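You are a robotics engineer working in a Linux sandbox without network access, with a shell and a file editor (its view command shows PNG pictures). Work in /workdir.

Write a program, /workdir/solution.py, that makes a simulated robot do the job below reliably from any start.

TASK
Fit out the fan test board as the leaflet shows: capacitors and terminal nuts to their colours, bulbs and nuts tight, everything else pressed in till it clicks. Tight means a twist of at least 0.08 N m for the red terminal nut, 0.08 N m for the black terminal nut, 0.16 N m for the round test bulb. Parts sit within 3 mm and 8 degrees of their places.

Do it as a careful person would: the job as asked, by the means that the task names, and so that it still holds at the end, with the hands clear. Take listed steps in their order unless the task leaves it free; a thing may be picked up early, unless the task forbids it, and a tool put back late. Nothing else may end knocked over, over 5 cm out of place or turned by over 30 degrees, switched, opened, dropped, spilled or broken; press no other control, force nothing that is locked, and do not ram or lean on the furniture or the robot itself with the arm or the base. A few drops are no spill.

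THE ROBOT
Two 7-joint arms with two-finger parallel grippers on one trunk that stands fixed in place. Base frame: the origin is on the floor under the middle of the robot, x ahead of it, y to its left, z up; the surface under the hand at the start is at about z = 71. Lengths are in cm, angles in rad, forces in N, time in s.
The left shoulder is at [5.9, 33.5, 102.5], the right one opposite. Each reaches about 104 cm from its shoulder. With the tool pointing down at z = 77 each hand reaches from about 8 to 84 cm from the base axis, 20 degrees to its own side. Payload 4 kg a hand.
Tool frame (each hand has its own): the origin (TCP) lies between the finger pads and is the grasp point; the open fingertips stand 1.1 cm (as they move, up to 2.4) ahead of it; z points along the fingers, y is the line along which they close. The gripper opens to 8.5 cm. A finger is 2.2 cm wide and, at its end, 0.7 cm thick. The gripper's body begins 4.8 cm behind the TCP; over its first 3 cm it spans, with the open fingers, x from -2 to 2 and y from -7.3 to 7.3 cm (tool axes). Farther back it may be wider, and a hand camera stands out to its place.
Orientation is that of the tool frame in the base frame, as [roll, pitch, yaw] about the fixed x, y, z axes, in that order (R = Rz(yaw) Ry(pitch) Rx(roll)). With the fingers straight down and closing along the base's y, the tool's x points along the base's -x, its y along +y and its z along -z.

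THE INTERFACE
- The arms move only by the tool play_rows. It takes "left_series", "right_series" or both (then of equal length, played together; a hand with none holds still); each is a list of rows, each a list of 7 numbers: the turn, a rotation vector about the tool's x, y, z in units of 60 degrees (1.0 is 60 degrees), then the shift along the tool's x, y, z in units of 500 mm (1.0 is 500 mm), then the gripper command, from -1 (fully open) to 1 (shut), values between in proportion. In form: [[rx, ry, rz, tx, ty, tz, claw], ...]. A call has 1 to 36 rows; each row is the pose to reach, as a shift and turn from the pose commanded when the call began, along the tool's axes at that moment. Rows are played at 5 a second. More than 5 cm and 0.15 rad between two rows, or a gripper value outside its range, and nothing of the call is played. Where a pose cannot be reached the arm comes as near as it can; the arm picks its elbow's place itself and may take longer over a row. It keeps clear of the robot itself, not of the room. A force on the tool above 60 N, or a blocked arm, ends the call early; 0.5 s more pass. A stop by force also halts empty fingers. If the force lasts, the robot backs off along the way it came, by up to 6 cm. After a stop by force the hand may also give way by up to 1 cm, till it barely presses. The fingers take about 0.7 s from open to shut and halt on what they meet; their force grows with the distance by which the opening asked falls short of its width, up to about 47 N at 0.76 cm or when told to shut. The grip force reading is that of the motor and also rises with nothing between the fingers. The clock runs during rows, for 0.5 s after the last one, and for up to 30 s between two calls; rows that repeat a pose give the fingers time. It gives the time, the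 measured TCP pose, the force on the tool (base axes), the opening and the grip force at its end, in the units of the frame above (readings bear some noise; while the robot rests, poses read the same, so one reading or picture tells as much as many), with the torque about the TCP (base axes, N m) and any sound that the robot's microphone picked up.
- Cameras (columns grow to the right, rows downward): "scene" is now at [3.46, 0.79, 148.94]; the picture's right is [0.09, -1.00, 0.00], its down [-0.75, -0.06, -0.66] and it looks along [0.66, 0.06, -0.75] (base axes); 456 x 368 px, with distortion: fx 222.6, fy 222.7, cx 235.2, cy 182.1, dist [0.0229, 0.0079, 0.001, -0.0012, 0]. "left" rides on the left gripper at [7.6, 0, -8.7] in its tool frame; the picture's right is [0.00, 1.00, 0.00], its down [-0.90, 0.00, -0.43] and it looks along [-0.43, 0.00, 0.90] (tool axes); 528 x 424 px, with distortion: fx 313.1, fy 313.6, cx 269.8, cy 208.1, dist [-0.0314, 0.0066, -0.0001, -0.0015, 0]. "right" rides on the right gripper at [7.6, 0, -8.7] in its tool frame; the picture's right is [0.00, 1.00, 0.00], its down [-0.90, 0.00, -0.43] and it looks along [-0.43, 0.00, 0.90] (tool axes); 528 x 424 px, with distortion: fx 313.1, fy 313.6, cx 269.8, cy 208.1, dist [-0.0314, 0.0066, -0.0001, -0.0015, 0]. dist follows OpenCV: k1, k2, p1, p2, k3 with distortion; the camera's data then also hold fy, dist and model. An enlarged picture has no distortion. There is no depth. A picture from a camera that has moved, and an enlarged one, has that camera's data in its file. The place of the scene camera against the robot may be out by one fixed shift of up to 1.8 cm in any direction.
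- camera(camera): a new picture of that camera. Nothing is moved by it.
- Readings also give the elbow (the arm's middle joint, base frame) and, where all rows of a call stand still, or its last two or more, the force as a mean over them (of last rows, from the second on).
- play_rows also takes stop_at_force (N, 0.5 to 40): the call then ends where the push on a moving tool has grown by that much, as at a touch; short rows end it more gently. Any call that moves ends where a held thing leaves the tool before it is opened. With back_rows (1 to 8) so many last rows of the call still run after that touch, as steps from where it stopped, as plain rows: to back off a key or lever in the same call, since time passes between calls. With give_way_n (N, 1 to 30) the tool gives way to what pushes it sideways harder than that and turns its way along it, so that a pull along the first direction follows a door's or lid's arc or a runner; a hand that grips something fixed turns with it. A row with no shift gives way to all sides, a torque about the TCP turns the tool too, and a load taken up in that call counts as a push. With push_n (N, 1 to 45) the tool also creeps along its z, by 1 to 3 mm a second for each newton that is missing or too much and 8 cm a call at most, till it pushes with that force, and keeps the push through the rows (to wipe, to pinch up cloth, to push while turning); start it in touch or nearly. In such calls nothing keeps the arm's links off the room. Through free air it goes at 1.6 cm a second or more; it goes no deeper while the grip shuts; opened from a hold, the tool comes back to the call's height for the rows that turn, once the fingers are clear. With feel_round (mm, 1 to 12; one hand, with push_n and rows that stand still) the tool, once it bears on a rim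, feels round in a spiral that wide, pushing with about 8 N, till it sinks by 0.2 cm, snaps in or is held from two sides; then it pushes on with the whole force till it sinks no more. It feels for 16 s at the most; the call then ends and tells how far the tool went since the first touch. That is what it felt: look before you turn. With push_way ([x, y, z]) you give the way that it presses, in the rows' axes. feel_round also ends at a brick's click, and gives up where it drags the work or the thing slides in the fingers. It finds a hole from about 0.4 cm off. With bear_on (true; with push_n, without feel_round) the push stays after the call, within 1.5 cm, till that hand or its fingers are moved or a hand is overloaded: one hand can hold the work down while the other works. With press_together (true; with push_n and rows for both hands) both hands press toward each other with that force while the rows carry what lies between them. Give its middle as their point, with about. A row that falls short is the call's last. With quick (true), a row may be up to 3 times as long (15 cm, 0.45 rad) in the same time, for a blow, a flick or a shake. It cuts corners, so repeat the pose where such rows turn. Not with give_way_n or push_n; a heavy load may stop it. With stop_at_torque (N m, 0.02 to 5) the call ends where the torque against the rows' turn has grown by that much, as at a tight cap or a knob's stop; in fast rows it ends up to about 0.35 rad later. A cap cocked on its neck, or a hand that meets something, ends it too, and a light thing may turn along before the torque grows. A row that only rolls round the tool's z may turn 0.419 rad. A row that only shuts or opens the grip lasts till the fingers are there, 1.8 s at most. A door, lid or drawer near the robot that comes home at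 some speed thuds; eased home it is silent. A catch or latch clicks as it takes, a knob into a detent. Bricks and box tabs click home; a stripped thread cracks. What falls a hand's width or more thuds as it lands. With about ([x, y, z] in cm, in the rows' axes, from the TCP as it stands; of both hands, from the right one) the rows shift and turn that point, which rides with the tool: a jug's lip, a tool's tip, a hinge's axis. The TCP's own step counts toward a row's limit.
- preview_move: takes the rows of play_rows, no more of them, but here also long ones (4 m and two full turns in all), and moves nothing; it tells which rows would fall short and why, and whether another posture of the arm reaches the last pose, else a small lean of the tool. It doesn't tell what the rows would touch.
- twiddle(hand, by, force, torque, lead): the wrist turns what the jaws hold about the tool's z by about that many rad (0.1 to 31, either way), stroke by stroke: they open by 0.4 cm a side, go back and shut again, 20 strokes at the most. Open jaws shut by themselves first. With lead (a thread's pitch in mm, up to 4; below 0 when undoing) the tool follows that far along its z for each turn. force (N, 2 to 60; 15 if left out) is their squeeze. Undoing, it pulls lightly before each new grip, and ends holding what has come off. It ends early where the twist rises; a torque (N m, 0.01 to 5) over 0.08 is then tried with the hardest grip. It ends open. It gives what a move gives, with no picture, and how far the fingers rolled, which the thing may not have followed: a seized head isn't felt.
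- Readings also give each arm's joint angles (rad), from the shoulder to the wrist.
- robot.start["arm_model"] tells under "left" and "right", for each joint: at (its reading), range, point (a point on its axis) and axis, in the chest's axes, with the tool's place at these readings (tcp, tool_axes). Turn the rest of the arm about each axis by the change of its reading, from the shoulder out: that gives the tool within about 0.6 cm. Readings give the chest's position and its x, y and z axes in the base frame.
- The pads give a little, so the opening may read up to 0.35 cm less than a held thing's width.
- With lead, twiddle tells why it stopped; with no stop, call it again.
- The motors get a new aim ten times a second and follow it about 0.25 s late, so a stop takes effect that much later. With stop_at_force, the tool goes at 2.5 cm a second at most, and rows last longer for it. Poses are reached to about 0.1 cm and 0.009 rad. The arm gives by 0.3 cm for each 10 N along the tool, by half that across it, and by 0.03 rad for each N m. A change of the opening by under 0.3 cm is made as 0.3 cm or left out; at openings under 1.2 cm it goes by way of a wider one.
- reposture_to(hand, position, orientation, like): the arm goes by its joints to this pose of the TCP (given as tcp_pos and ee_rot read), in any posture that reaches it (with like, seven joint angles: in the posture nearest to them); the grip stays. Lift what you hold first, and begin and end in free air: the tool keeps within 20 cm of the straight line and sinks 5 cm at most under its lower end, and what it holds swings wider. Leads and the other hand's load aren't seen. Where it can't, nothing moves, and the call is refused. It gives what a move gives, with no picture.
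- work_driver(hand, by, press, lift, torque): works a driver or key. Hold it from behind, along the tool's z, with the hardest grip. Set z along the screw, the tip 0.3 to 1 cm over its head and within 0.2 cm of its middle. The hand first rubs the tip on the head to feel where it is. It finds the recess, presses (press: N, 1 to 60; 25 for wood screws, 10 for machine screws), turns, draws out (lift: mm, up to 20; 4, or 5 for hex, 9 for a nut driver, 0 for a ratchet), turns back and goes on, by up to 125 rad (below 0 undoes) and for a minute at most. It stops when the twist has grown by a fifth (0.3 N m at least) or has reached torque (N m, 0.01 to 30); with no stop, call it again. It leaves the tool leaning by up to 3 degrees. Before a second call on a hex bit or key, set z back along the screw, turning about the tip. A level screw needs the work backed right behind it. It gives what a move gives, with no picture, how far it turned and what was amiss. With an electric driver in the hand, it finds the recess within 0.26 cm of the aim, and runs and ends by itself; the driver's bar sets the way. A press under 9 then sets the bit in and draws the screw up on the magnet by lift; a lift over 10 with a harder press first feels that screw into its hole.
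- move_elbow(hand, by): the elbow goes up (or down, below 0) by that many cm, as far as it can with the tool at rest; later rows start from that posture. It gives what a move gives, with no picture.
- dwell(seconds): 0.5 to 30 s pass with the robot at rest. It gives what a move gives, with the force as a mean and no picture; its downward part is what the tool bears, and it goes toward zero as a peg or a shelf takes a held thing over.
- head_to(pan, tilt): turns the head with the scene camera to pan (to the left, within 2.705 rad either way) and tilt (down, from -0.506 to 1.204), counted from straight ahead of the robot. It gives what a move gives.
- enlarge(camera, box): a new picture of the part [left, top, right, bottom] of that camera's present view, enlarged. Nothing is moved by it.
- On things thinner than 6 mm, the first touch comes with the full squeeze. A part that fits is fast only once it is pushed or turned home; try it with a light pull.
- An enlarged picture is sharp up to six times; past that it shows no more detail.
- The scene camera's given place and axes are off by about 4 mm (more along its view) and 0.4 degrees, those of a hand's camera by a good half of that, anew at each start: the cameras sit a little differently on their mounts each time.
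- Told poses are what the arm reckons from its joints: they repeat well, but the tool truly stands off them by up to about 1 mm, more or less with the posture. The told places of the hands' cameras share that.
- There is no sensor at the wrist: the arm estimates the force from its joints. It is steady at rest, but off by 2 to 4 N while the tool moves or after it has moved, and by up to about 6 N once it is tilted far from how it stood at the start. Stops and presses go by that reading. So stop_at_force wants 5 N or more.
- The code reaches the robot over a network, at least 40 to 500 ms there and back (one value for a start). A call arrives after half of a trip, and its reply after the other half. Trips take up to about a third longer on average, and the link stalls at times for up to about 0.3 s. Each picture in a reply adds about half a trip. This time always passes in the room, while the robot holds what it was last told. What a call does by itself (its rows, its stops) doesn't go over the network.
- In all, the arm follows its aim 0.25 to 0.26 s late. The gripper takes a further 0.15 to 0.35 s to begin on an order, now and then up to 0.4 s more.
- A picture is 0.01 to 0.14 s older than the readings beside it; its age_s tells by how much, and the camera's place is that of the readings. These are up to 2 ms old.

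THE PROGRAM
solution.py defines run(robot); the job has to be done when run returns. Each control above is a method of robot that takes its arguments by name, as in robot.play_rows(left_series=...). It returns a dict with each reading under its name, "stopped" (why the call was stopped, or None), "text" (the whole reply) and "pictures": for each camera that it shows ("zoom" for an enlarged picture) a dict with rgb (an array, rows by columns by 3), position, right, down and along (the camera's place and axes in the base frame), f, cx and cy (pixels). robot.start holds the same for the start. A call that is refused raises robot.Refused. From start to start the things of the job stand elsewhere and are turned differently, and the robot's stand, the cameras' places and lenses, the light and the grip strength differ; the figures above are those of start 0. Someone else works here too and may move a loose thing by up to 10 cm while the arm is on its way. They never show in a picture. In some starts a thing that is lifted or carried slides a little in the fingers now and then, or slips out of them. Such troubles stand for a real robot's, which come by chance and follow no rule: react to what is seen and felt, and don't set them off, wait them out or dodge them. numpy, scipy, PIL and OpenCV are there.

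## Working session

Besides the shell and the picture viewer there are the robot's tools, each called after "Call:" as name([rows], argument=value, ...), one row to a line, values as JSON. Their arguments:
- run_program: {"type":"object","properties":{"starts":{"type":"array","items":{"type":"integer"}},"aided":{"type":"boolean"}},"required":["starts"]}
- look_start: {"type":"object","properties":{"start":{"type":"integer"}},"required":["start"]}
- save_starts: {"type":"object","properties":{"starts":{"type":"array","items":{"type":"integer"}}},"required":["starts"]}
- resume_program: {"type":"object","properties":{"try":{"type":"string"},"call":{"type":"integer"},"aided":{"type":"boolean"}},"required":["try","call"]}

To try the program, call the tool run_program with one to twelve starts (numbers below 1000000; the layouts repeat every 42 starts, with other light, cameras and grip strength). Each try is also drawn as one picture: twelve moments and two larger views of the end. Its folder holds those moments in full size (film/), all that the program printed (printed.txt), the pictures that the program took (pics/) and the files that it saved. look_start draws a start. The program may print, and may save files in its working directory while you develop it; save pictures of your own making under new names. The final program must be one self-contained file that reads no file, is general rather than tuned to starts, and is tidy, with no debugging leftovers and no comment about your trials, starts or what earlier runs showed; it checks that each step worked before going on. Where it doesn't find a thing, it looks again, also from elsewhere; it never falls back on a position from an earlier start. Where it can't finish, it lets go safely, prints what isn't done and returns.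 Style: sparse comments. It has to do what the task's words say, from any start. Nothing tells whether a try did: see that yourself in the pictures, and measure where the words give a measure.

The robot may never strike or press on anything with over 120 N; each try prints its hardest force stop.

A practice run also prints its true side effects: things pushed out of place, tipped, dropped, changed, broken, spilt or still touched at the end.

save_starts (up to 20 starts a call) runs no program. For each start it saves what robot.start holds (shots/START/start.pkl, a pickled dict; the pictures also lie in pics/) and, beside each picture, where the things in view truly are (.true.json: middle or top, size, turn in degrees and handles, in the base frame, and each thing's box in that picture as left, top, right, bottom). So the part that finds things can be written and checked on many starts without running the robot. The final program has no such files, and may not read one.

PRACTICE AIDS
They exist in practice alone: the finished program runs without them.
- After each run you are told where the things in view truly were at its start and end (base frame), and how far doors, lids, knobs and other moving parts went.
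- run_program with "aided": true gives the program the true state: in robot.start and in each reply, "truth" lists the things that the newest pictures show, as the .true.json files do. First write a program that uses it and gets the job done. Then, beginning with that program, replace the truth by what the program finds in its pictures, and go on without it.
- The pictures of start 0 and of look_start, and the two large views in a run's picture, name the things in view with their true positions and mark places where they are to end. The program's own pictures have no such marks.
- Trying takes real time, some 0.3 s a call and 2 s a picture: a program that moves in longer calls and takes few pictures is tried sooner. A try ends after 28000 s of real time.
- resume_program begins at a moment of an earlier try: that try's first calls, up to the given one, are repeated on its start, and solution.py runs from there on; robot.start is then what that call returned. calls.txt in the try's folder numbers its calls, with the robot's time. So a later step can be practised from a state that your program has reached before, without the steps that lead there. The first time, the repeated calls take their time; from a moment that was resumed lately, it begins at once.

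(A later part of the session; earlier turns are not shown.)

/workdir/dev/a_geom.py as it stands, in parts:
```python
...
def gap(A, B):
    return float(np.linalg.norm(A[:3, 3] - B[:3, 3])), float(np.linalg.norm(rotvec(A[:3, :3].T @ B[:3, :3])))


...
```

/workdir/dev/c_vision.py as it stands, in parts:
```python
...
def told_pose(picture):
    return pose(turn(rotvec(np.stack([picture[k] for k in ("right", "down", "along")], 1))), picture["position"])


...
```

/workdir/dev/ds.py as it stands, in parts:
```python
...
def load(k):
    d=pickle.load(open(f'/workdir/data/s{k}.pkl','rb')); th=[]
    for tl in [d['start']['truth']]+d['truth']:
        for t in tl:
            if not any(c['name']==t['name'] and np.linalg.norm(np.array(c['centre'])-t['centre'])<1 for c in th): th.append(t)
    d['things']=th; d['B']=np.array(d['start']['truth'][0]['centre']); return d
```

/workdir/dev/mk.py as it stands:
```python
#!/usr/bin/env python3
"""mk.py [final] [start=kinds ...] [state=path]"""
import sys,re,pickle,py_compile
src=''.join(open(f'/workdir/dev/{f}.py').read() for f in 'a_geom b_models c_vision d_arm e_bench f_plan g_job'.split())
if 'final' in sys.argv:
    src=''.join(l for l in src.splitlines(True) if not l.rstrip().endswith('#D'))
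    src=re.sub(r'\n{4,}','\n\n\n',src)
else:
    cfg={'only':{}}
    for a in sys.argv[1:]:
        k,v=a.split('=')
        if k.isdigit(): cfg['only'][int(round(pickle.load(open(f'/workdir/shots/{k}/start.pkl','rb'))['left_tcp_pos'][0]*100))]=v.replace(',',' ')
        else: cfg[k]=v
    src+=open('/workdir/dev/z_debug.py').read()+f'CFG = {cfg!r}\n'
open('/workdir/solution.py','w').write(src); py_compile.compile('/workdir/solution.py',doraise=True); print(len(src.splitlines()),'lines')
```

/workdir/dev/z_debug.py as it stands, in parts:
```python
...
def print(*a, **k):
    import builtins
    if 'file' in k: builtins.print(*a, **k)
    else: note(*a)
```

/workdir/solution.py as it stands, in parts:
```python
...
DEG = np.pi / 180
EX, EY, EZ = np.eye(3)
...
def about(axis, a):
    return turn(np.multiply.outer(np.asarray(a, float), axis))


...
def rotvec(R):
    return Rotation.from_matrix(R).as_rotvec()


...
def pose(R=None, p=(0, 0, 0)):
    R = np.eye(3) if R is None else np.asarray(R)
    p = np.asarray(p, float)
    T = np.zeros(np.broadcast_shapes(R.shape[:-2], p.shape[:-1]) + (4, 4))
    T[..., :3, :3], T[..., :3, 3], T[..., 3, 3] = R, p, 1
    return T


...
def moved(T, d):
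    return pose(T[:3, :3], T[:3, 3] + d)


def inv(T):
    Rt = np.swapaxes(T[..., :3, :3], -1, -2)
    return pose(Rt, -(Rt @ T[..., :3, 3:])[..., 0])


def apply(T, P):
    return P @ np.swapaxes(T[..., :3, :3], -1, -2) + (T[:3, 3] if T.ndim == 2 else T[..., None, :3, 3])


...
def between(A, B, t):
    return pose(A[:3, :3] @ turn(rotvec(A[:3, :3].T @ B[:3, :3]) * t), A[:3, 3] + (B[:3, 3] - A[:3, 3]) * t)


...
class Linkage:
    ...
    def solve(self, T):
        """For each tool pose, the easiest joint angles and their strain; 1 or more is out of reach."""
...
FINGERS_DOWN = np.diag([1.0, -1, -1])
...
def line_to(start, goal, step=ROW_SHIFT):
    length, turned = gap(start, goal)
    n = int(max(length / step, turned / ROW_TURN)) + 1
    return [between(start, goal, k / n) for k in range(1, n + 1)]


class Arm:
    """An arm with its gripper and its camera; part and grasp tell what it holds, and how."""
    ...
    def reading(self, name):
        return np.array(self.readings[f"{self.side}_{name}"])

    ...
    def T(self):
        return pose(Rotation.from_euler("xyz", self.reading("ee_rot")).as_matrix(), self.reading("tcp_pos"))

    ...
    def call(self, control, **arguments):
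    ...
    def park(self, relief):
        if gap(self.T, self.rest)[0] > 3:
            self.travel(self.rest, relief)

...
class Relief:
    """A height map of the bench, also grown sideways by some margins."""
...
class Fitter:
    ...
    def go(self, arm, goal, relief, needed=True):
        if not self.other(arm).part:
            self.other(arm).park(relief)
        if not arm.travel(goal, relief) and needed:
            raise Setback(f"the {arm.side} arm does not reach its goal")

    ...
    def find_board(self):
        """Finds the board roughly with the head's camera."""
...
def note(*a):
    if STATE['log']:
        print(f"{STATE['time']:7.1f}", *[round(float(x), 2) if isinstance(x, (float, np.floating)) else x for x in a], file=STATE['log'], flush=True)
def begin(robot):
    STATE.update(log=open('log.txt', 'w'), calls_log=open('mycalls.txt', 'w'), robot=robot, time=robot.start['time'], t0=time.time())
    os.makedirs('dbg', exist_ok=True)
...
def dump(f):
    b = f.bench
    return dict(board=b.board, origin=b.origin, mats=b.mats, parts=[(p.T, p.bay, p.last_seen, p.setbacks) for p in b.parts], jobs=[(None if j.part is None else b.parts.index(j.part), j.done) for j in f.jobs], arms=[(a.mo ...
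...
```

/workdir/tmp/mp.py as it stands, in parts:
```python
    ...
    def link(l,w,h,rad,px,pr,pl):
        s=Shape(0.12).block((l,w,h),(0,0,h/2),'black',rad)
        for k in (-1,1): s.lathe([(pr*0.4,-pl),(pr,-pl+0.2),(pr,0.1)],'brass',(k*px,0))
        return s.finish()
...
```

```bash
cd /workdir && awk '$1>120 && $1<200' runs/015_start0/mycalls.txt | cut -c1-330; cat dev/mont.py
```

```text
  123.1 play_rows {'right_series': 27} p [60.64, -1.26, 81.74] F [0.1, 0.6, 1.1] M [0.1, 0.04, 0.21] w 4.0 46.7 q [0.361, 1.005, -0.382, 1.042, 0.346, 1.145, 0.846]  
  125.5 play_rows {'right_series': 4, 'stop_at_force': 8} p [60.59, -1.42, 80.1] F [-0.4, 0.8, 1.0] M [-0.02, 0.07, 0.16] w 4.0 46.4 q [0.354, 1.016, -0.379, 1.079, 0.353, 1.089, 0.846]  
  127.3 play_rows {'right_series': 2} p [60.57, -1.36, 79.56] F [0.4, 0.3, 0.9] M [0.01, 0.13, 0.18] w 4.0 46.8 q [0.358, 1.025, -0.377, 1.075, 0.354, 1.087, 0.843]  
  130.5 play_rows {'right_series': 14, 'stop_at_force': 8} p [60.55, -1.4, 78.74] F [0.2, -0.4, 1.2] M [0.15, 0.05, 0.14] w 4.0 46.4 q [0.36, 1.033, -0.37, 1.084, 0.356, 1.07, 0.834] stopped in row 13 (right hand): the force on the tool changed by as much as was asked; the commanded pose now  
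  132.7 play_rows {'right_series': 8, 'push_n': 26, 'push_way': [-0.01, -0.01, 1.0]} p [60.57, -1.41, 78.0] F [-9.8, -5.8, 25.7] M [-0.18, 0.36, 0.14] w 4.0 46.2 q [0.365, 1.045, -0.365, 1.084, 0.36, 1.058, 0.831]  {'heard': 'snap'}
  134.7 play_rows {'right_series': 7, 'push_n': 3, 'push_way': [-0.01, -0.01, 1.0]} p [60.57, -1.41, 78.01] F [-3.0, -0.7, 3.1] M [-0.06, 0.2, 0.16] w 4.0 45.6 q [0.363, 1.044, -0.365, 1.086, 0.36, 1.058, 0.831]  
  135.9 play_rows {'right_series': 1} p [60.57, -1.41, 77.89] F [0.3, -0.7, 0.8] M [0.29, 0.12, 0.13] w 4.68 0.0 q [0.363, 1.045, -0.365, 1.086, 0.36, 1.056, 0.831]  
  137.3 play_rows {'right_series': 4} p [60.62, -1.38, 80.12] F [-0.6, 1.2, -0.4] M [0.03, -0.15, 0.03] w 4.68 0.1 q [0.363, 1.018, -0.372, 1.07, 0.351, 1.098, 0.838]  
  141.1 play_rows {'right_series': 12} p [54.22, -33.39, 79.76] F [0.0, -0.2, -0.2] M [0.24, 0.25, 0.29] w 4.97 0.3 q [-0.119, 0.717, -0.157, 1.714, 0.141, 0.714, 0.443]  
  142.5 play_rows {'right_series': 3} p [54.11, -33.13, 76.74] F [0.0, -0.7, 0.8] M [0.19, 0.12, 0.33] w 4.97 0.0 q [-0.082, 0.778, -0.129, 1.716, 0.161, 0.667, 0.414]  
  143.6 play_rows {'right_series': 2, 'stop_at_force': 8} p [54.26, -33.32, 76.05] F [0.5, 0.3, 0.2] M [-0.03, 0.2, 0.26] w 4.97 0.2 q [-0.096, 0.792, -0.134, 1.714, 0.159, 0.651, 0.424]  
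  145.4 play_rows {'right_series': 6, 'stop_at_force': 8} p [54.25, -33.28, 74.24] F [-0.7, 0.7, -0.8] M [0.04, -0.03, 0.26] w 4.97 0.1 q [-0.084, 0.829, -0.122, 1.714, 0.166, 0.621, 0.414]  
  147.1 play_rows {'right_series': 1} p [54.24, -33.29, 74.25] F [-0.8, 0.7, -0.8] M [0.05, -0.04, 0.25] w 4.0 46.6 q [-0.084, 0.829, -0.122, 1.714, 0.166, 0.621, 0.414]  
  148.5 play_rows {'right_series': 4} p [54.27, -33.29, 76.53] F [0.1, -0.2, -0.1] M [0.04, -0.05, 0.09] w 4.0 46.7 q [-0.089, 0.787, -0.133, 1.705, 0.161, 0.674, 0.421]  
  149.3 play_rows {'right_series': 1} p [54.23, -33.3, 76.98] F [0.6, 0.0, -1.6] M [0.04, 0.06, 0.11] w 4.0 46.0 q [-0.091, 0.778, -0.134, 1.705, 0.159, 0.682, 0.421]  
  153.9 play_rows {'right_series': 18} p [57.47, 20.98, 80.45] F [-1.5, -0.6, 1.2] M [0.17, -0.02, -0.02] w 4.0 45.7 q [1.056, 0.962, 0.342, 1.602, 0.372, -0.232, -0.185]  
  160.4 play_rows {'left_series': 23} p [60.47, 32.89, 89.91] F [-0.6, 0.4, 3.7] M [0.41, -0.08, 0.09] w 3.08 0.2 q [-0.223, 0.988, 0.318, 1.1, -0.885, 1.688, -1.827]  
  164.2 play_rows {'left_series': 5, 'stop_at_force': 10} p [59.25, 27.16, 84.36] F [0.9, 1.5, 4.9] M [0.36, 0.14, -0.15] w 3.08 0.0 q [-0.138, 1.004, 0.29, 1.272, -0.923, 1.51, -1.756]  
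  166.2 play_rows {'left_series': 6, 'stop_at_force': 8} p [58.89, 24.82, 82.66] F [-0.2, 1.6, 4.5] M [0.19, 0.01, 0.03] w 3.08 0.1 q [-0.106, 1.019, 0.271, 1.311, -0.944, 1.457, -1.737]  
  168.2 play_rows {'left_series': 7, 'stop_at_force': 8} p [58.71, 23.45, 81.11] F [-1.2, 1.1, 3.0] M [0.33, -0.05, 0.12] w 3.08 0.0 q [-0.084, 1.03, 0.264, 1.344, -0.962, 1.408, -1.723]  
  169.8 play_rows {'left_series': 1} p [58.69, 23.41, 81.21] F [-1.1, 0.5, 4.7] M [-0.09, 0.3, -0.15] w 2.2 46.9 q [-0.086, 1.03, 0.264, 1.342, -0.962, 1.412, -1.723]  
  171.0 play_rows {'right_series': 1} p [57.42, 20.99, 80.43] F [-1.8, 0.1, 1.1] M [0.08, -0.12, -0.19] w 4.88 0.0 q [1.058, 0.962, 0.342, 1.602, 0.37, -0.229, -0.185]  
  173.4 play_rows {'right_series': 9} p [53.5, 17.67, 85.12] F [0.0, -0.5, 0.4] M [0.16, 0.07, -0.12] w 4.88 0.1 q [1.119, 0.805, 0.386, 1.792, 0.354, -0.255, -0.155]  
  174.2 play_rows {'right_series': 1} p [53.55, 17.63, 87.51] F [-1.2, 0.6, 0.3] M [0.07, -0.05, -0.22] w 4.88 0.1 q [1.1, 0.75, 0.356, 1.78, 0.379, -0.194, -0.152]  
  182.9 play_rows {'right_series': 3} p [36.03, -48.05, 102.05] F [0.6, 0.7, -0.7] M [0.04, 0.3, 0.11] w 4.88 0.1 q [-1.524, 0.449, -1.477, 1.81, 0.463, 1.318, -0.072]  
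  189.1 play_rows {'left_series': 23} p [52.91, -4.24, 82.2] F [0.6, 0.2, 1.6] M [-0.2, 0.23, -0.01] w 2.2 46.4 q [1.337, 0.99, 0.572, 1.456, 0.393, 0.78, -1.808]  
  191.9 play_rows {'left_series': 8, 'stop_at_force': 8} p [54.01, -3.3, 79.91] F [0.2, 2.0, 2.9] M [-0.26, -0.06, 0.02] w 2.2 46.6 q [0.506, 1.009, -0.079, 1.061, -0.152, 1.185, -1.012]  
  193.6 play_rows {'left_series': 9, 'stop_at_force': 6} p [54.12, -3.33, 79.89] F [-0.1, 1.0, 2.2] M [-0.17, 0.0, 0.07] w 2.2 46.5 q [0.503, 1.018, -0.079, 1.044, -0.154, 1.201, -1.011] stopped in row 6 (left hand): the force on the tool changed by as much as was asked; the commanded pose now li 
  194.8 play_rows {'left_series': 1} p [54.04, -3.31, 79.86] F [0.3, 0.7, 1.9] M [-0.12, -0.01, 0.05] w 3.17 0.1 q [0.504, 1.016, -0.079, 1.049, -0.154, 1.196, -1.012]  
  196.2 play_rows {'left_series': 4} p [54.09, -3.31, 82.1] F [-0.7, 1.7, 1.8] M [-0.1, -0.11, 0.0] w 3.17 0.1 q [0.504, 0.988, -0.079, 1.031, -0.154, 1.241, -1.019]  
import sys, cv2, numpy as np
def mont(ims, cols, out='/workdir/tmp/a.png', scale=1.0, labels=None):
    ims=[cv2.resize(i,None,fx=scale,fy=scale,interpolation=cv2.INTER_CUBIC if scale>1 else cv2.INTER_AREA) if scale!=1 else i.copy() for i in ims]
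    H=max(i.shape[0] for i in ims); W=max(i.shape[1] for i in ims)
    rows=-(-len(ims)//cols)
    g=np.zeros((rows*H,cols*W,3),'u1')
    for k,i in enumerate(ims):
        y,x=k//cols*H,k%cols*W
        g[y:y+i.shape[0],x:x+i.shape[1]]=i
        if labels: cv2.putText(g,str(labels[k]),(x+3,y+14),0,0.45,(0,255,255),1,cv2.LINE_AA)
    cv2.imwrite(out,g)
if __name__=='__main__':
    cols=int(sys.argv[1]); sc=float(sys.argv[2]); fs=sys.argv[3:]
    mont([cv2.imread(f) for f in fs],cols,scale=sc,labels=[f.split('/')[-1][:-4] for f in fs])
```

```bash
cd /workdir && cd runs/015_start0/dbg && python3 ../../../dev/mont.py 3 0.9 0141.1_019_pick.jpg 0153.9_021_hand.jpg 0164.2_022_taker.jpg 0182.9_023_hand.jpg 0189.1_024_hand.jpg 0230.6_028_hand.jpg
```

```text
(no output)
```

View /workdir/tmp/a.png

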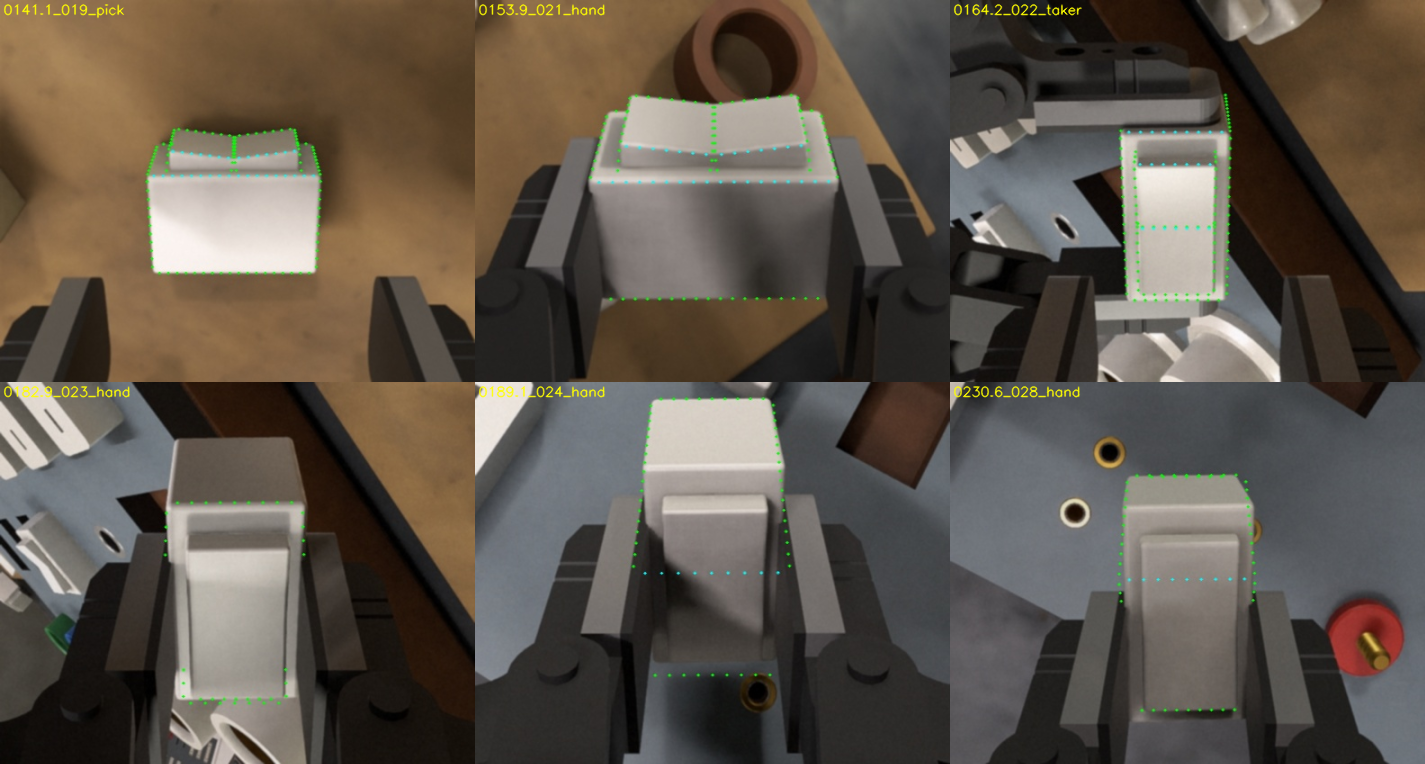

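```bash
cd /workdir && for s in 19 9 14; do echo "== $s"; grep -v recognise runs/015_start$s/log.txt | cut -c1-150 | sed -n 6,75p; done | grep -v '   board\|in hand' | head -120
```

```text
== 19
   86.7 ===== 16 red nut at (-7.2, -9.0) on the board cpu 35 real 143
   86.7  > pick right 1.7 insert w 2.44 (array([44.1, 18.2, 73.9]), 'tilt', 3) 0.5
  124.2  > insert right 1.0 insert w 2.44 (array([53.6, -5. , 79.3]), 'tilt', 4) 0.5
  130.7   aim [ 0.02 -0.    0.02] 0.21
  133.3   TOUCH red nut -0.23 of 1.4 [ 0.03 -0.03]
  136.0   aim [ 0.07  0.01 -0.02] 0.18
  138.6   TOUCH red nut -0.25 of 1.4 [ 0.04 -0.03]
  142.2     ! right play_rows stopped in row 5 (right hand): it sank and bears again, or is held from two sides; the commanded pose is now t {'the rig
  144.2   FELT -0.86 [ 0.   -0.12]
  152.1   THREAD 2.28 sank 0.04 rose 0.0 [ 3.  -1.7 -7.3]
  156.0 SETBACK no hand can turn the red nut
  156.0 SETBACK no hand can turn the red nut
  156.0 SETBACK no hand can turn the red nut
  156.0 SETBACK no hand can turn the red nut
  156.0 ===== 17 black nut at (-7.2, -13.3) on the board cpu 37 real 212
  156.0  > pick left 1.7 insert w 2.44 (array([45.1, 40.3, 74.5]), 'tilt', 4) 0.5
  172.3  > insert left 1.0 insert w 2.44 (array([53.4, -9.2, 79.1]), 'tilt', 1) 0.5
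  180.3   aim [-0.23 -0.03 -0.02] 0.11
  183.2   TOUCH black nut -0.3 of 1.4 [-0.27 -0.18]
  186.1   aim [-0.25 -0.08  0.07] 0.5
  188.9   TOUCH black nut -0.26 of 1.4 [-0.22 -0.12]
  192.0     ! left play_rows stopped in row 5 (left hand): it sank and bears again, or is held from two sides; the commanded pose is now th {'the left
  194.0   FELT -0.82 [-0.29 -0.23]
  201.9   THREAD 2.28 sank 0.05 rose 0.0 [ 3.8  2.3 -4.9]
  206.2 SETBACK no hand can turn the black nut
  206.2 SETBACK no hand can turn the black nut
  206.2 SETBACK no hand can turn the black nut
  206.2 SETBACK no hand can turn the black nut
  212.6 END cpu 38 real 273
== 9
   83.5 ===== 18 bulb at (7.2, 5.5) on the board cpu 33 real 116
   83.5  > pick left 0.7 insert w 4.5 (array([68.8, 34.7, 77.7]), 'tilt', 10) 0.5
  115.3  > insert left 0.4 insert w 4.5 (array([72.3,  4.6, 82.4]), 'tilt', 11) 0.5
  123.9   aim [ 0.17 -0.24  0.02] 0.38
  128.5   TOUCH bulb -1.22 of 2.15 [ 0.1  -0.14]
  135.6   THREAD 1.8 sank 0.12 rose 0.0 [-1.9 -2.6 -2.9]
  139.8 SETBACK no hand can turn the bulb
  139.8 SETBACK no hand can turn the bulb
  139.8 SETBACK no hand can turn the bulb
  139.8 SETBACK no hand can turn the bulb
  139.8 ===== 19 bulb at (7.2, 12.2) on the board cpu 34 real 165
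  139.8  > pick left 0.8 insert w 4.5 (array([68.6, 24.4, 77.8]), 'tilt', 14) 0.5
  154.4  > insert left 0.6 insert w 4.5 (array([72.4, 11.3, 82.5]), 'tilt', 14) 0.5
  159.9   aim [ 0.18 -0.21 -0.08] 0.57
  164.6   TOUCH bulb -1.2 of 2.15 [ 0.08 -0.13]
  172.2   THREAD 2.16 sank 0.13 rose 0.0 [-4.7  0.5 -2.5]
  176.5 SETBACK no hand can turn the bulb
  176.5 SETBACK no hand can turn the bulb
  176.5 SETBACK no hand can turn the bulb
  176.5 SETBACK no hand can turn the bulb
  181.3 END cpu 35 real 206
== 14
   86.8 ===== 14 link at (-7.2, -0.4) on the board cpu 35 real 142
   86.8  > pick left 0.6 insert w 1.4 (array([46.1, 38.8, 76. ]), 'tilt', 2) 0.5
  123.5  > insert left 0.5 insert w 1.4 (array([53. , -1.5, 78.3]), 'tilt', 1) 0.5
  134.6   aim [ 0.2   0.13 -0.12] 0.58
  136.6   TOUCH link 0.09 of 1.3 [0.22 0.11]
  139.9   aim [ 0.3   0.14 -0.08] 0.4
  142.3   TOUCH link -0.26 of 1.3 [0.11 0.07]
  148.4     ! left play_rows stopped in row 5 (left hand): it sank and bears again, or is held from two sides; the commanded pose is now th {'the left
  150.6   FELT -1.14 [-0.02  0.12]
  152.9   PUSHED link [ 0.08  0.13 -0.08] False
  158.1 SETBACK no finger reaches the link
  158.1 SETBACK no finger reaches the link
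  158.1 SETBACK no finger reaches the link
  158.1 SETBACK no finger reaches the link
  158.1 ===== 15 link at (-7.2, -4.7) on the board cpu 37 real 209
  158.1  > pick left 5.7 hand w 3.2 (array([42.2, 31.7, 74.3]), 'tilt', 6) 0.28
  171.1  > hand over right 3.1 hand w 1.4  0.5
  192.8   taker sees 0.59 [0.06 0.18 0.03]
  210.5  > insert right 0.4 insert w 1.4 (array([53. , -5.9, 78.5]), 'tilt', 1) 0.5
  220.2   aim [ 0.12  0.01 -0.03] 0.31
  222.4   TOUCH link 0.05 of 1.3 [0.13 0.04]
  225.5   aim [ 0.07  0.05 -0.03] 0.1
  227.6   TOUCH link 0.08 of 1.3 [0.09 0.06]
  231.8     ! right play_rows stopped in row 5 (right hand): it sank and bears again, or is held from two sides; the commanded pose is now t {'the rig
  233.9   FELT -0.9 [0.2  0.24]
  236.2   PUSHED link [0.24 0.28 0.37] False
  241.2 SETBACK no finger reaches the link
  241.2 SETBACK no finger reaches the link
  241.2 SETBACK no finger reaches the link
  241.2 SETBACK no finger reaches the link
  245.6 END cpu 39 real 300
```

```bash
cd /workdir && cp solution.py tmp/solution_015.py && cat > tmp/exp1.py <<'EOF'
def run(robot):
    begin(robot)
    readings=dict(robot.start)
    for side,goals in (('left',[(53,-1.5,88,0),(72,5,88,11)]),('right',[(53,-6,88,0),(66,-12,88,30)])):
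        arm=Arm(robot,side,readings); cmd=[arm.T]
        def step(d,n=1,tag='',**o):
            goal=moved(cmd[0],np.array(d,float)); st=inv(cmd[0])@np.array([between(cmd[0],goal,(k+1)/n) for k in range(n)])
            rows=np.c_[rotvec(st[:,:3,:3])/(60*DEG),st[:,:3,3]/50,np.full(n,-1.)]
            r=arm.call('play_rows',**{side+'_series':rows.tolist()},**o); cmd[0]=goal
            note(side,tag,d,n,o,'err',(arm.T-goal)[:3,3],(rotvec(arm.T[:3,:3]@goal[:3,:3].T)/DEG),r['stopped'] or '')
        for x,y,z,tilt in goals:
            goal=pose(about(EY,-tilt*DEG)@FINGERS_DOWN,(x,y,z))
            L=line_to(cmd[0],goal); st=inv(cmd[0])@np.array(L)
            arm.call('play_rows',**{side+'_series':np.c_[rotvec(st[:,:3,:3])/(60*DEG),st[:,:3,3]/50,np.full(len(L),-1.)].tolist()}); cmd[0]=goal
            note('AT',side,x,y,z,(arm.T-goal)[:3,3],arm.reading('joint angles'))
            step((0,0,0),3)
            step((0,0,-1.7),4,stop_at_force=8)
            step((0,0,-.55),2)
            step((0,0,-.3)); step((0,0,0),5); step((0,0,-.3)); step((0,0,-1),8,stop_at_force=8)
            step((0,0,1),2); step((0,0,-.3)); step((0,0,-.3)); step((0,0,-.3))
            for d in ((.1,0,0),)*3+((-.1,0,0),)*4+((0,.1,0),)*3+((0,-.1,0),)*4: step(d)
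            step((0,0,3),2)
        goal=arm.rest; L=line_to(cmd[0],goal); st=inv(cmd[0])@np.array(L)
        arm.call('play_rows',**{side+'_series':np.c_[rotvec(st[:,:3,:3])/(60*DEG),st[:,:3,3]/50,np.full(len(L),-1.)].tolist()})
EOF
python3 dev/mk.py && cat tmp/exp1.py >> solution.py
```

```text
2077 lines
```

Call:
run_program(starts=[14], aided=true)

```text
start 14: the program ran to its end; ended at 135 s after 110 calls; force stops 0; side effects: none; picture: runs/016_start14/film.png
truly, at the start (base frame, cm): fan test board middle [60.5, -1.0, 74.7], turned -90.0 degrees; white rocker module middle [57.4, -34.5, 72.9], turned 92.0 degrees; white rocker module middle [43.8, -31.4, 72.9], turned 163.0 degrees; white rocker module middle [61.0, -28.1, 72.9], turned 82.0 degrees; white rocker module middle [45.6, -42.8, 72.9], turned -120.0 degrees; cream regulator module middle [47.7, -25.4, 73.7], turned -2.0 degrees; black regulator knob middle [50.1, -33.0, 72.7], turned 161.0 degrees; red neon lens middle [55.3, -21.6, 72.6], turned 177.0 degrees; white test capacitor middle [67.3, -29.5, 73.0], turned -36.0 degrees; yellow test capacitor middle [70.5, -34.9, 72.2], turned -47.0 degrees; blue test capacitor middle [63.3, -23.5, 73.0], turned 163.0 degrees; green test capacitor middle [70.5, -21.6, 72.2], turned -38.0 degrees; porcelain fuse carrier middle [54.7, 37.5, 73.7], turned -90.0 degrees; porcelain fuse carrier middle [52.3, 32.1, 73.0], turned 45.0 degrees; porcelain fuse carrier middle [43.6, 16.1, 72.6], turned -90.0 degrees; black shorting link middle [46.2, 39.0, 73.6], turned -90.0 degrees
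truly, at the end (base frame, cm): fan test board middle [60.5, -1.0, 74.7], turned -90.0 degrees; white rocker module middle [57.4, -34.5, 72.9], turned 92.0 degrees; white rocker module middle [43.8, -31.4, 72.9], turned 163.0 degrees; white rocker module middle [61.0, -28.1, 72.9], turned 82.0 degrees; white rocker module middle [45.6, -42.8, 72.9], turned -120.0 degrees; cream regulator module middle [47.7, -25.4, 73.7], turned -2.0 degrees; black regulator knob middle [50.1, -33.0, 72.7], turned 161.0 degrees; white test capacitor middle [67.3, -29.5, 73.0], turned -36.0 degrees; yellow test capacitor middle [70.5, -34.9, 72.2], turned -47.0 degrees; blue test capacitor middle [63.3, -23.5, 73.0], turned 163.0 degrees; green test capacitor middle [70.5, -21.6, 72.2], turned -38.0 degrees; porcelain fuse carrier middle [54.7, 37.5, 73.7], turned -90.0 degrees; porcelain fuse carrier middle [52.3, 32.1, 73.0], turned 45.0 degrees; porcelain fuse carrier middle [43.6, 16.1, 72.6], turned -90.0 degrees; black shorting link middle [46.2, 39.0, 73.6], turned -90.0 degrees; black shorting link middle [42.7, 33.1, 72.5], turned 97.0 degrees
```

```bash
cd /workdir && sed -e "s/{'stop_at_force': 8}/SF/; s/{}//" runs/016_start14/log.txt | cut -c9-110 | sed -n '1,28p;55,82p'
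```

```text
AT left 53 -1.5 88 [-0.05  0.04 -0.1 ] [ 0.53  0.8  -0.21  1.22  0.17  1.14 -0.75]
left  (0, 0, 0) 3  err [-0.05  0.03 -0.06] [ 0.09 -0.29  0.  ] 
left  (0, 0, -1.7) 4 SF err [-0.01 -0.03 -0.06] [ 0.09 -0.29  0.  ] 
left  (0, 0, -0.55) 2  err [-0.03  0.01 -0.02] [ 0.09 -0.23  0.  ] 
left  (0, 0, -0.3) 1  err [-0.03  0.01  0.01] [ 0.09 -0.29  0.  ] 
left  (0, 0, 0) 5  err [-0.03  0.01  0.02] [ 0.09 -0.29  0.  ] 
left  (0, 0, -0.3) 1  err [ 0.   -0.01 -0.01] [ 0.09 -0.29  0.  ] 
left  (0, 0, -1) 8 SF err [-0.06  0.03 -0.05] [ 0.09 -0.29  0.  ] 
left  (0, 0, 1) 2  err [-0.04  0.02  0.01] [ 0.09 -0.29  0.  ] 
left  (0, 0, -0.3) 1  err [-0.05  0.03 -0.03] [ 0.09 -0.29  0.  ] 
left  (0, 0, -0.3) 1  err [-0.03  0.03 -0.04] [ 0.09 -0.23  0.  ] 
left  (0, 0, -0.3) 1  err [-0.04  0.02 -0.04] [ 0.09 -0.23  0.  ] 
left  (0.1, 0, 0) 1  err [-0.01  0.02 -0.05] [ 0.09 -0.29  0.  ] 
left  (0.1, 0, 0) 1  err [-0.03  0.02 -0.06] [ 0.09 -0.29  0.  ] 
left  (0.1, 0, 0) 1  err [-0.05  0.03 -0.07] [ 0.09 -0.29  0.  ] 
left  (-0.1, 0, 0) 1  err [-0.02  0.   -0.03] [ 0.09 -0.29  0.  ] 
left  (-0.1, 0, 0) 1  err [-0.03  0.02 -0.03] [ 0.09 -0.29  0.  ] 
left  (-0.1, 0, 0) 1  err [-0.02  0.   -0.02] [ 0.09 -0.29  0.  ] 
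left  (-0.1, 0, 0) 1  err [0.   0.01 0.01] [ 0.09 -0.29  0.  ] 
left  (0, 0.1, 0) 1  err [-0.01  0.04 -0.  ] [ 0.09 -0.29  0.  ] 
left  (0, 0.1, 0) 1  err [-0.03  0.03 -0.05] [ 0.09 -0.29  0.  ] 
left  (0, 0.1, 0) 1  err [-0.02  0.05 -0.01] [ 0.09 -0.29  0.  ] 
left  (0, -0.1, 0) 1  err [-0.02  0.02  0.03] [ 0.09 -0.29  0.  ] 
left  (0, -0.1, 0) 1  err [-0.03  0.01  0.02] [ 0.09 -0.29  0.  ] 
left  (0, -0.1, 0) 1  err [-0.05  0.01 -0.01] [ 0.09 -0.29  0.  ] 
left  (0, -0.1, 0) 1  err [-0.05  0.01 -0.04] [ 0.09 -0.29  0.  ] 
left  (0, 0, 3) 2  err [-0.02 -0.01  0.02] [-0.03  0.   -0.11] 
AT left 72 5 88 [-0.01 -0.02 -0.05] [ 0.38  1.02 -0.15  0.77  0.22  1.2  -0.51]
AT right 53 -6 88 [0.01 0.02 0.03] [ 0.58  0.7   0.1   1.4  -0.07  1.05 -0.46]
right  (0, 0, 0) 3  err [0.   0.01 0.03] [-0.21  0.11  0.11] 
right  (0, 0, -1.7) 4 SF err [-0.03  0.02 -0.03] [-0.21  0.23  0.12] 
right  (0, 0, -0.55) 2  err [-0.01  0.03 -0.04] [-0.21  0.23  0.12] 
right  (0, 0, -0.3) 1  err [-0.02  0.03  0.04] [-0.21  0.11  0.11] 
right  (0, 0, 0) 5  err [-0.01  0.04  0.03] [-0.21  0.11  0.11] 
right  (0, 0, -0.3) 1  err [0.01 0.01 0.01] [-0.21  0.23  0.12] 
right  (0, 0, -1) 8 SF err [-0.04  0.03 -0.02] [-0.21  0.23  0.12] 
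right  (0, 0, 1) 2  err [-0.03  0.06  0.  ] [-0.21  0.11  0.11] 
right  (0, 0, -0.3) 1  err [-0.03  0.04  0.02] [-0.21  0.11  0.11] 
right  (0, 0, -0.3) 1  err [-0.05  0.08 -0.02] [-0.21  0.23  0.12] 
right  (0, 0, -0.3) 1  err [-0.04  0.05 -0.  ] [-0.21  0.23  0.12] 
right  (0.1, 0, 0) 1  err [-0.02  0.03  0.02] [-0.21  0.11  0.11] 
right  (0.1, 0, 0) 1  err [-0.02  0.04 -0.02] [-0.21  0.11  0.11] 
right  (0.1, 0, 0) 1  err [-0.05  0.04 -0.  ] [-0.21  0.11  0.11] 
right  (-0.1, 0, 0) 1  err [-0.05  0.02 -0.03] [-0.21  0.11  0.11] 
right  (-0.1, 0, 0) 1  err [-0.03  0.04  0.01] [-0.21  0.11  0.11] 
right  (-0.1, 0, 0) 1  err [-0.03  0.06  0.02] [-0.21  0.11  0.11] 
right  (-0.1, 0, 0) 1  err [0.02 0.05 0.05] [-0.21  0.11  0.11] 
right  (0, 0.1, 0) 1  err [ 0.01  0.02 -0.01] [-0.21  0.11  0.11] 
right  (0, 0.1, 0) 1  err [ 0.01  0.03 -0.01] [-0.21  0.11  0.11] 
right  (0, 0.1, 0) 1  err [ 0.01  0.04 -0.03] [-0.21  0.11  0.11] 
right  (0, -0.1, 0) 1  err [ 0.01  0.03 -0.04] [-0.21  0.11  0.11] 
right  (0, -0.1, 0) 1  err [ 0.02  0.03 -0.01] [-0.21  0.11  0.11] 
right  (0, -0.1, 0) 1  err [ 0.01  0.01 -0.03] [-0.21  0.11  0.11] 
right  (0, -0.1, 0) 1  err [0.02 0.03 0.02] [-0.21  0.11  0.11] 
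right  (0, 0, 3) 2  err [-0.04  0.02 -0.02] [-0.21  0.11  0.11] 
AT right 66 -12 88 [0.02 0.02 0.  ] [ 0.61  0.67  0.28  1.64  0.09  0.37 -0.51]
```

```bash
cd /workdir && cat dev/ds.py; cat > tmp/t11.py <<'EOF'
exec(open('/workdir/dev/lib.py').read())
for k in (14,9):
    D=load(k); S=D['start']
    for side in ('left','right'):
        T0=pose(Rotation.from_euler('xyz',S[side+'_ee_rot']).as_matrix(),S[side+'_tcp_pos'])
        m0=inv(T0)@told_pose(S['pictures'][side]); print(k,side,m0[:3,3],np.round(S['pictures'][side]['position'],3),S['pictures'][side]['along'])
        for w in [w for w in D['views'] if w['side']==side][:9]:
            print('  ',[ (np.round((told_pose(p)@inv(m0)-w['T'])[:3,3],2).tolist(), round(gap(told_pose(p)@inv(m0),w['T'])[1]/DEG,2)) for p in w['pics'][:2]])
EOF
python3 tmp/t11.py; awk '$1>128 && $1<153' runs/015_start14/mycalls.txt | cut -c1-200
```

```text
import pickle,numpy as np
def load(k):
    d=pickle.load(open(f'/workdir/data/s{k}.pkl','rb')); th=[]
    for tl in [d['start']['truth']]+d['truth']:
        for t in tl:
            if not any(c['name']==t['name'] and np.linalg.norm(np.array(c['centre'])-t['centre'])<1 for c in th): th.append(t)
    d['things']=th; d['B']=np.array(d['start']['truth'][0]['centre']); return d
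14 left [ 7.67 -0.07 -8.6 ] [ 47.67  28.56 105.67] [ 0.43 -0.   -0.9 ]
   [([-0.16, -0.17, -0.01], 0.26), ([-0.16, -0.16, -0.0], 0.26)]
   [([-0.19, -0.08, 0.0], 0.33), ([-0.2, -0.1, 0.0], 0.29)]
   [([-0.26, -0.15, -0.0], 0.31), ([-0.31, -0.15, 0.05], 0.33)]
   [([-0.21, -0.17, -0.04], 0.22), ([-0.19, -0.17, -0.04], 0.26)]
   [([-0.23, -0.16, -0.01], 0.24), ([-0.22, -0.08, 0.01], 0.26)]
   [([-0.22, 0.08, -0.1], 0.21), ([-0.22, 0.06, -0.09], 0.25)]
   [([-0.16, -0.21, 0.02], 0.26), ([-0.15, -0.2, 0.04], 0.28)]
14 right [ 7.62 -0.03 -8.65] [ 36.74 -12.13 113.85] [ 0.43 -0.   -0.9 ]
   [([-0.06, -0.1, 0.0], 0.3), ([-0.05, -0.07, 0.02], 0.36)]
   [([-0.12, -0.1, -0.04], 0.21), ([-0.12, -0.09, -0.04], 0.22)]
   [([-0.13, -0.06, -0.07], 0.1), ([-0.14, -0.08, -0.06], 0.12)]
   [([-0.16, 0.03, -0.14], 0.21), ([-0.12, 0.02, -0.07], 0.21)]
   [([-0.18, -0.04, -0.03], 0.1), ([-0.19, -0.04, -0.03], 0.16)]
   [([-0.08, -0.04, -0.0], 0.38), ([-0.07, -0.03, -0.01], 0.4)]
   [([-0.1, -0.0, 0.02], 0.3), ([-0.07, -0.03, 0.02], 0.34)]
   [([-0.03, -0.2, -0.03], 0.2), ([-0.05, -0.21, -0.04], 0.26)]
   [([-0.14, 0.03, -0.03], 0.24), ([-0.14, 0.0, -0.03], 0.28)]
9 left [ 7.61  0.13 -8.6 ] [ 43.44  18.65 112.99] [ 0.43 -0.   -0.9 ]
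   [([-0.23, 0.12, -0.03], 0.21), ([-0.24, 0.15, -0.02], 0.25)]
   [([-0.17, 0.31, -0.07], 0.2), ([-0.16, 0.29, -0.08], 0.16)]
   [([-0.08, 0.24, 0.03], 0.23), ([-0.06, 0.28, 0.04], 0.27)]
   [([-0.17, 0.22, -0.02], 0.21), ([-0.15, 0.21, -0.02], 0.2)]
   [([-0.14, 0.19, -0.03], 0.23), ([-0.14, 0.21, -0.04], 0.29)]
   [([0.04, 0.23, 0.05], 0.08), ([0.02, 0.23, 0.05], 0.08)]
   [([-0.19, 0.08, -0.06], 0.2), ([-0.19, 0.1, -0.09], 0.22)]
9 right [ 7.56  0.02 -8.66] [ 42.66 -20.73 106.6 ] [ 0.43 -0.   -0.9 ]
   [([-0.06, 0.11, -0.02], 0.16), ([-0.05, 0.12, -0.04], 0.2)]
   [([-0.03, -0.01, -0.02], 0.2), ([-0.04, 0.0, -0.0], 0.27)]
   [([-0.04, 0.1, 0.01], 0.09), ([-0.03, 0.06, -0.01], 0.18)]
   [([-0.06, 0.02, -0.05], 0.14), ([-0.05, 0.01, -0.06], 0.2)]
   [([-0.04, 0.17, -0.08], 0.08), ([-0.01, 0.06, -0.01], 0.13)]
   [([0.0, 0.07, -0.05], 0.11), ([0.0, 0.06, -0.06], 0.13)]
   [([-0.01, 0.07, -0.09], 0.09), ([0.01, 0.05, -0.08], 0.15)]
   [([-0.08, 0.0, -0.05], 0.14), ([-0.09, -0.0, -0.04], 0.16)]
   [([-0.03, 0.02, -0.09], 0.15), ([-0.02, -0.0, -0.11], 0.21)]
  130.1 play_rows {'left_series': 27} p [52.94, -1.46, 82.31] F [-0.3, 0.0, 0.5] M [-0.09, 0.08, 0.12] w 1.4 37.0 q [0.574, 0.845, -0.119, 1.312, 0.12, 0.967, -0.717]  
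  132.4 play_rows {'left_series': 4, 'stop_at_force': 8} p [53.19, -1.36, 80.39] F [0.4, -0.1, 1.6] M [0.06, 0.19, 0.02] w 1.4 36.8 q [0.574, 0.874, -0.113, 1.321, 0.122, 0.93, -0.723]  
  134.6 play_rows {'left_series': 3} p [53.3, -1.37, 79.75] F [0.3, -0.8, -0.1] M [0.11, 0.11, 0.1] w 1.4 36.2 q [0.545, 0.932, -0.138, 1.22, 0.096, 1.044, -0.675]  
  136.6 play_rows {'left_series': 14, 'stop_at_force': 8} p [53.32, -1.39, 79.71] F [0.8, -0.7, -0.8] M [0.19, 0.22, 0.06] w 1.4 36.6 q [0.548, 0.934, -0.134, 1.216, 0.096, 1.045, -0.679] stopped in r
  137.9 play_rows {'left_series': 2, 'stop_at_force': 8} p [53.08, -1.46, 80.45] F [1.6, -0.4, -1.4] M [-0.03, 0.33, -0.1] w 1.4 36.9 q [0.534, 0.922, -0.147, 1.222, 0.084, 1.052, -0.667]  
  139.9 play_rows {'left_series': 2} p [53.15, -1.4, 80.19] F [0.9, 0.0, 0.9] M [-0.14, 0.29, 0.1] w 1.4 36.7 q [0.653, 0.82, -0.042, 1.457, 0.183, 0.752, -0.813]  
  142.3 play_rows {'left_series': 15, 'stop_at_force': 8} p [52.96, -1.47, 79.76] F [0.9, 0.2, 2.1] M [0.17, 0.39, -0.01] w 1.4 37.3 q [0.658, 0.826, -0.04, 1.466, 0.185, 0.74, -0.813] stopped in row 
  148.4 play_rows {'left_series': 5, 'push_n': 10, 'push_way': [-0.15, -0.0, 0.99], 'feel_round': 3} p [52.81, -1.41, 78.9] F [2.4, -0.4, 1.0] M [-0.13, 0.22, 0.13] w 1.4 37.0 q [0.66, 0.84, -0.038, 1
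  150.6 play_rows {'left_series': 7, 'push_n': 3, 'push_way': [-0.15, 0.0, 0.99]} p [52.83, -1.42, 78.88] F [0.5, 0.3, 3.1] M [-0.12, 0.3, 0.12] w 1.4 36.8 q [0.658, 0.841, -0.04, 1.463, 0.182, 0.737,
  152.9 play_rows {'left_series': 8, 'push_n': 26, 'push_way': [-0.14, 0.0, 0.99]} p [52.93, -1.42, 78.64] F [-4.7, 5.7, 26.0] M [0.07, 0.56, 0.11] w 1.4 36.4 q [0.658, 0.846, -0.038, 1.464, 0.182, 0.
```

```bash
cd /workdir && cat > tmp/t11.py <<'EOF'
exec(open('/workdir/dev/lib.py').read())
np.set_printoptions(precision=3)
N=None
for k in (14,9,0,3,7):
    D=load(k); S=D['start']
    for side in ('left','right'):
        T0=pose(Rotation.from_euler('xyz',S[side+'_ee_rot']).as_matrix(),S[side+'_tcp_pos'])
        m0=inv(T0)@told_pose(S['pictures'][side])
        M=np.array([inv(w['T'])@told_pose(w['pics'][0]) for w in D['views'] if w['side']==side])
        e=Rotation.from_matrix(M[:,:3,:3]).as_euler('xyz',degrees=True)
        print(k,side,'start',m0[:3,3],Rotation.from_matrix(m0[:3,:3]).as_euler('xyz',degrees=True),'| mean',M[:,:3,3].mean(0),e.mean(0),'sd',M[:,:3,3].std(0),e.std(0))
D=load(14); print(D['start'].keys()); print({k:v for k,v in D['views'][0]['pics'][0].items() if k!='rgb'}); print({k:v for k,v in D['start']['pictures']['left'].items() if k!='rgb'})
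EOF
python3 tmp/t11.py; sed -n 1,3p runs/015_start14/calls.txt | cut -c1-300; ls runs/015_start14/pics | head -5
```

```text
14 left start [ 7.67 -0.07 -8.6 ] [-25.391  -0.027  90.028] | mean [ 7.483  0.002 -8.62 ] [-25.602   0.025  90.026] sd [0.029 0.069 0.043] [0.045 0.119 0.08 ]
14 right start [ 7.62  -0.028 -8.65 ] [-25.379  -0.009  89.999] | mean [ 7.517  0.027 -8.644] [-25.552  -0.002  89.984] sd [0.052 0.046 0.03 ] [0.106 0.081 0.101]
9 left start [ 7.613  0.129 -8.595] [-25.423  -0.091  89.987] | mean [ 7.521 -0.11  -8.617] [-25.527   0.029  89.997] sd [0.071 0.055 0.057] [0.084 0.072 0.048]
9 right start [ 7.56   0.024 -8.66 ] [-25.486  -0.035  89.952] | mean [ 7.511 -0.045 -8.633] [-25.493   0.046  89.926] sd [0.036 0.055 0.036] [0.066 0.061 0.051]
0 left start [ 7.47  -0.118 -8.6  ] [-25.494   0.018  89.931] | mean [ 7.59   0.088 -8.563] [-25.517  -0.01   89.993] sd [0.077 0.079 0.03 ] [0.037 0.049 0.077]
0 right start [ 7.533 -0.062 -8.615] [-25.443  -0.038  89.945] | mean [ 7.561  0.039 -8.619] [-25.493  -0.001  89.962] sd [0.049 0.06  0.025] [0.057 0.065 0.067]
3 left start [ 7.657 -0.135 -8.565] [-25.501  -0.006  89.951] | mean [ 7.464  0.082 -8.62 ] [-25.526   0.027  90.045] sd [0.061 0.062 0.042] [0.063 0.086 0.08 ]
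3 right start [ 7.59  -0.057 -8.63 ] [-25.435   0.087  89.987] | mean [ 7.526  0.045 -8.633] [-25.535   0.027  89.999] sd [0.033 0.042 0.036] [0.067 0.064 0.063]
7 left start [ 7.49  -0.098 -8.62 ] [-25.468   0.051  90.064] | mean [ 7.575  0.083 -8.621] [-25.554  -0.015  90.084] sd [0.046 0.049 0.029] [0.051 0.052 0.069]
7 right start [ 7.56  -0.016 -8.66 ] [-25.476   0.09   90.128] | mean [ 7.545  0.023 -8.654] [-25.49   -0.069  90.081] sd [0.046 0.029 0.021] [0.089 0.083 0.066]
dict_keys(['stopped', 'text', 'time', 'left_tcp_pos', 'left_ee_rot', 'left_contact_force', 'left_moment', 'left_gripper_width', 'left_grasp_force', 'left_joint angles', 'left_elbow', 'right_tcp_pos', 'right_ee_rot', 'right_contact_force', 'right_moment', 'right_gripper_width', 'right_grasp_force', 'right_joint angles', 'right_elbow', 'chest position', 'chest axes', 'head pan, tilt', 'truth', 'pictures', 'arm_model'])
{'position': array([ 40.47, -31.16, 107.97]), 'right': array([ 0.944, -0.175,  0.279]), 'down': array([-0.231, -0.955,  0.184]), 'along': array([ 0.235, -0.238, -0.942]), 'f': 313.1, 'cx': 269.8, 'cy': 208.1, 'fy': 313.6, 'dist': array([-0.031,  0.007, -0.   , -0.002,  0.   ]), 'model': 'radial', 'age_s': 0.04}
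{'position': array([ 47.67,  28.56, 105.67]), 'right': array([ 0.   ,  1.   , -0.001]), 'down': array([0.903, 0.   , 0.429]), 'along': array([ 0.429, -0.001, -0.903]), 'f': 313.1, 'cx': 269.8, 'cy': 208.1, 'fy': 313.6, 'dist': array([-0.031,  0.007, -0.   , -0.002,  0.   ]), 'model': 'radial', 'age_s': 0.046}
1 6.5 s play_rows
2 10.4 s play_rows
3 10.6 s camera
000_left.json
000_left.png
000_right.json
000_right.png
000_scene.json
```

```bash
cd /workdir && cat > tmp/exp1.py <<'EOF'
def run(robot):
    begin(robot)
    f=Fitter(robot); f.find_board(); rel=Relief(f.bench); out=[]; rng=np.random.default_rng(1)
    for arm in f.arms:
        for k in range(14):
            spot=apply(f.bench.board,np.array([rng.uniform(-7,7),rng.uniform(-12,12),0]))
            for _ in range(200):
                R=about(EZ,rng.uniform(-1,1)*(2.4 if k>3 else .2))@about(EY,rng.uniform(-.6,.3))@FINGERS_DOWN; goal=pose(R,spot-R[:,2]*9)
                if arm.link.solve(goal)[1][0]<.6: break
            f.go(arm,goal,rel,False); A=arm.T
            r=robot.camera(camera=arm.side); keys=list(r); p1=r['pictures'][arm.side]
            arm.call('dwell',seconds=1); B=arm.T
            p2=robot.camera(camera=arm.side)['pictures'][arm.side]
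            out.append(dict(side=arm.side,goal=goal,A=A,B=B,p1={k:v for k,v in p1.items() if k!='rgb'},p2=p2,q=arm.reading('joint angles')))
        arm.park(rel)
    note(keys,r['text'][:600])
    pickle.dump(dict(start=robot.start,out=out),open('exp.pkl','wb'))
EOF
python3 dev/mk.py && cat tmp/exp1.py >> solution.py
```

```text
2077 lines
```

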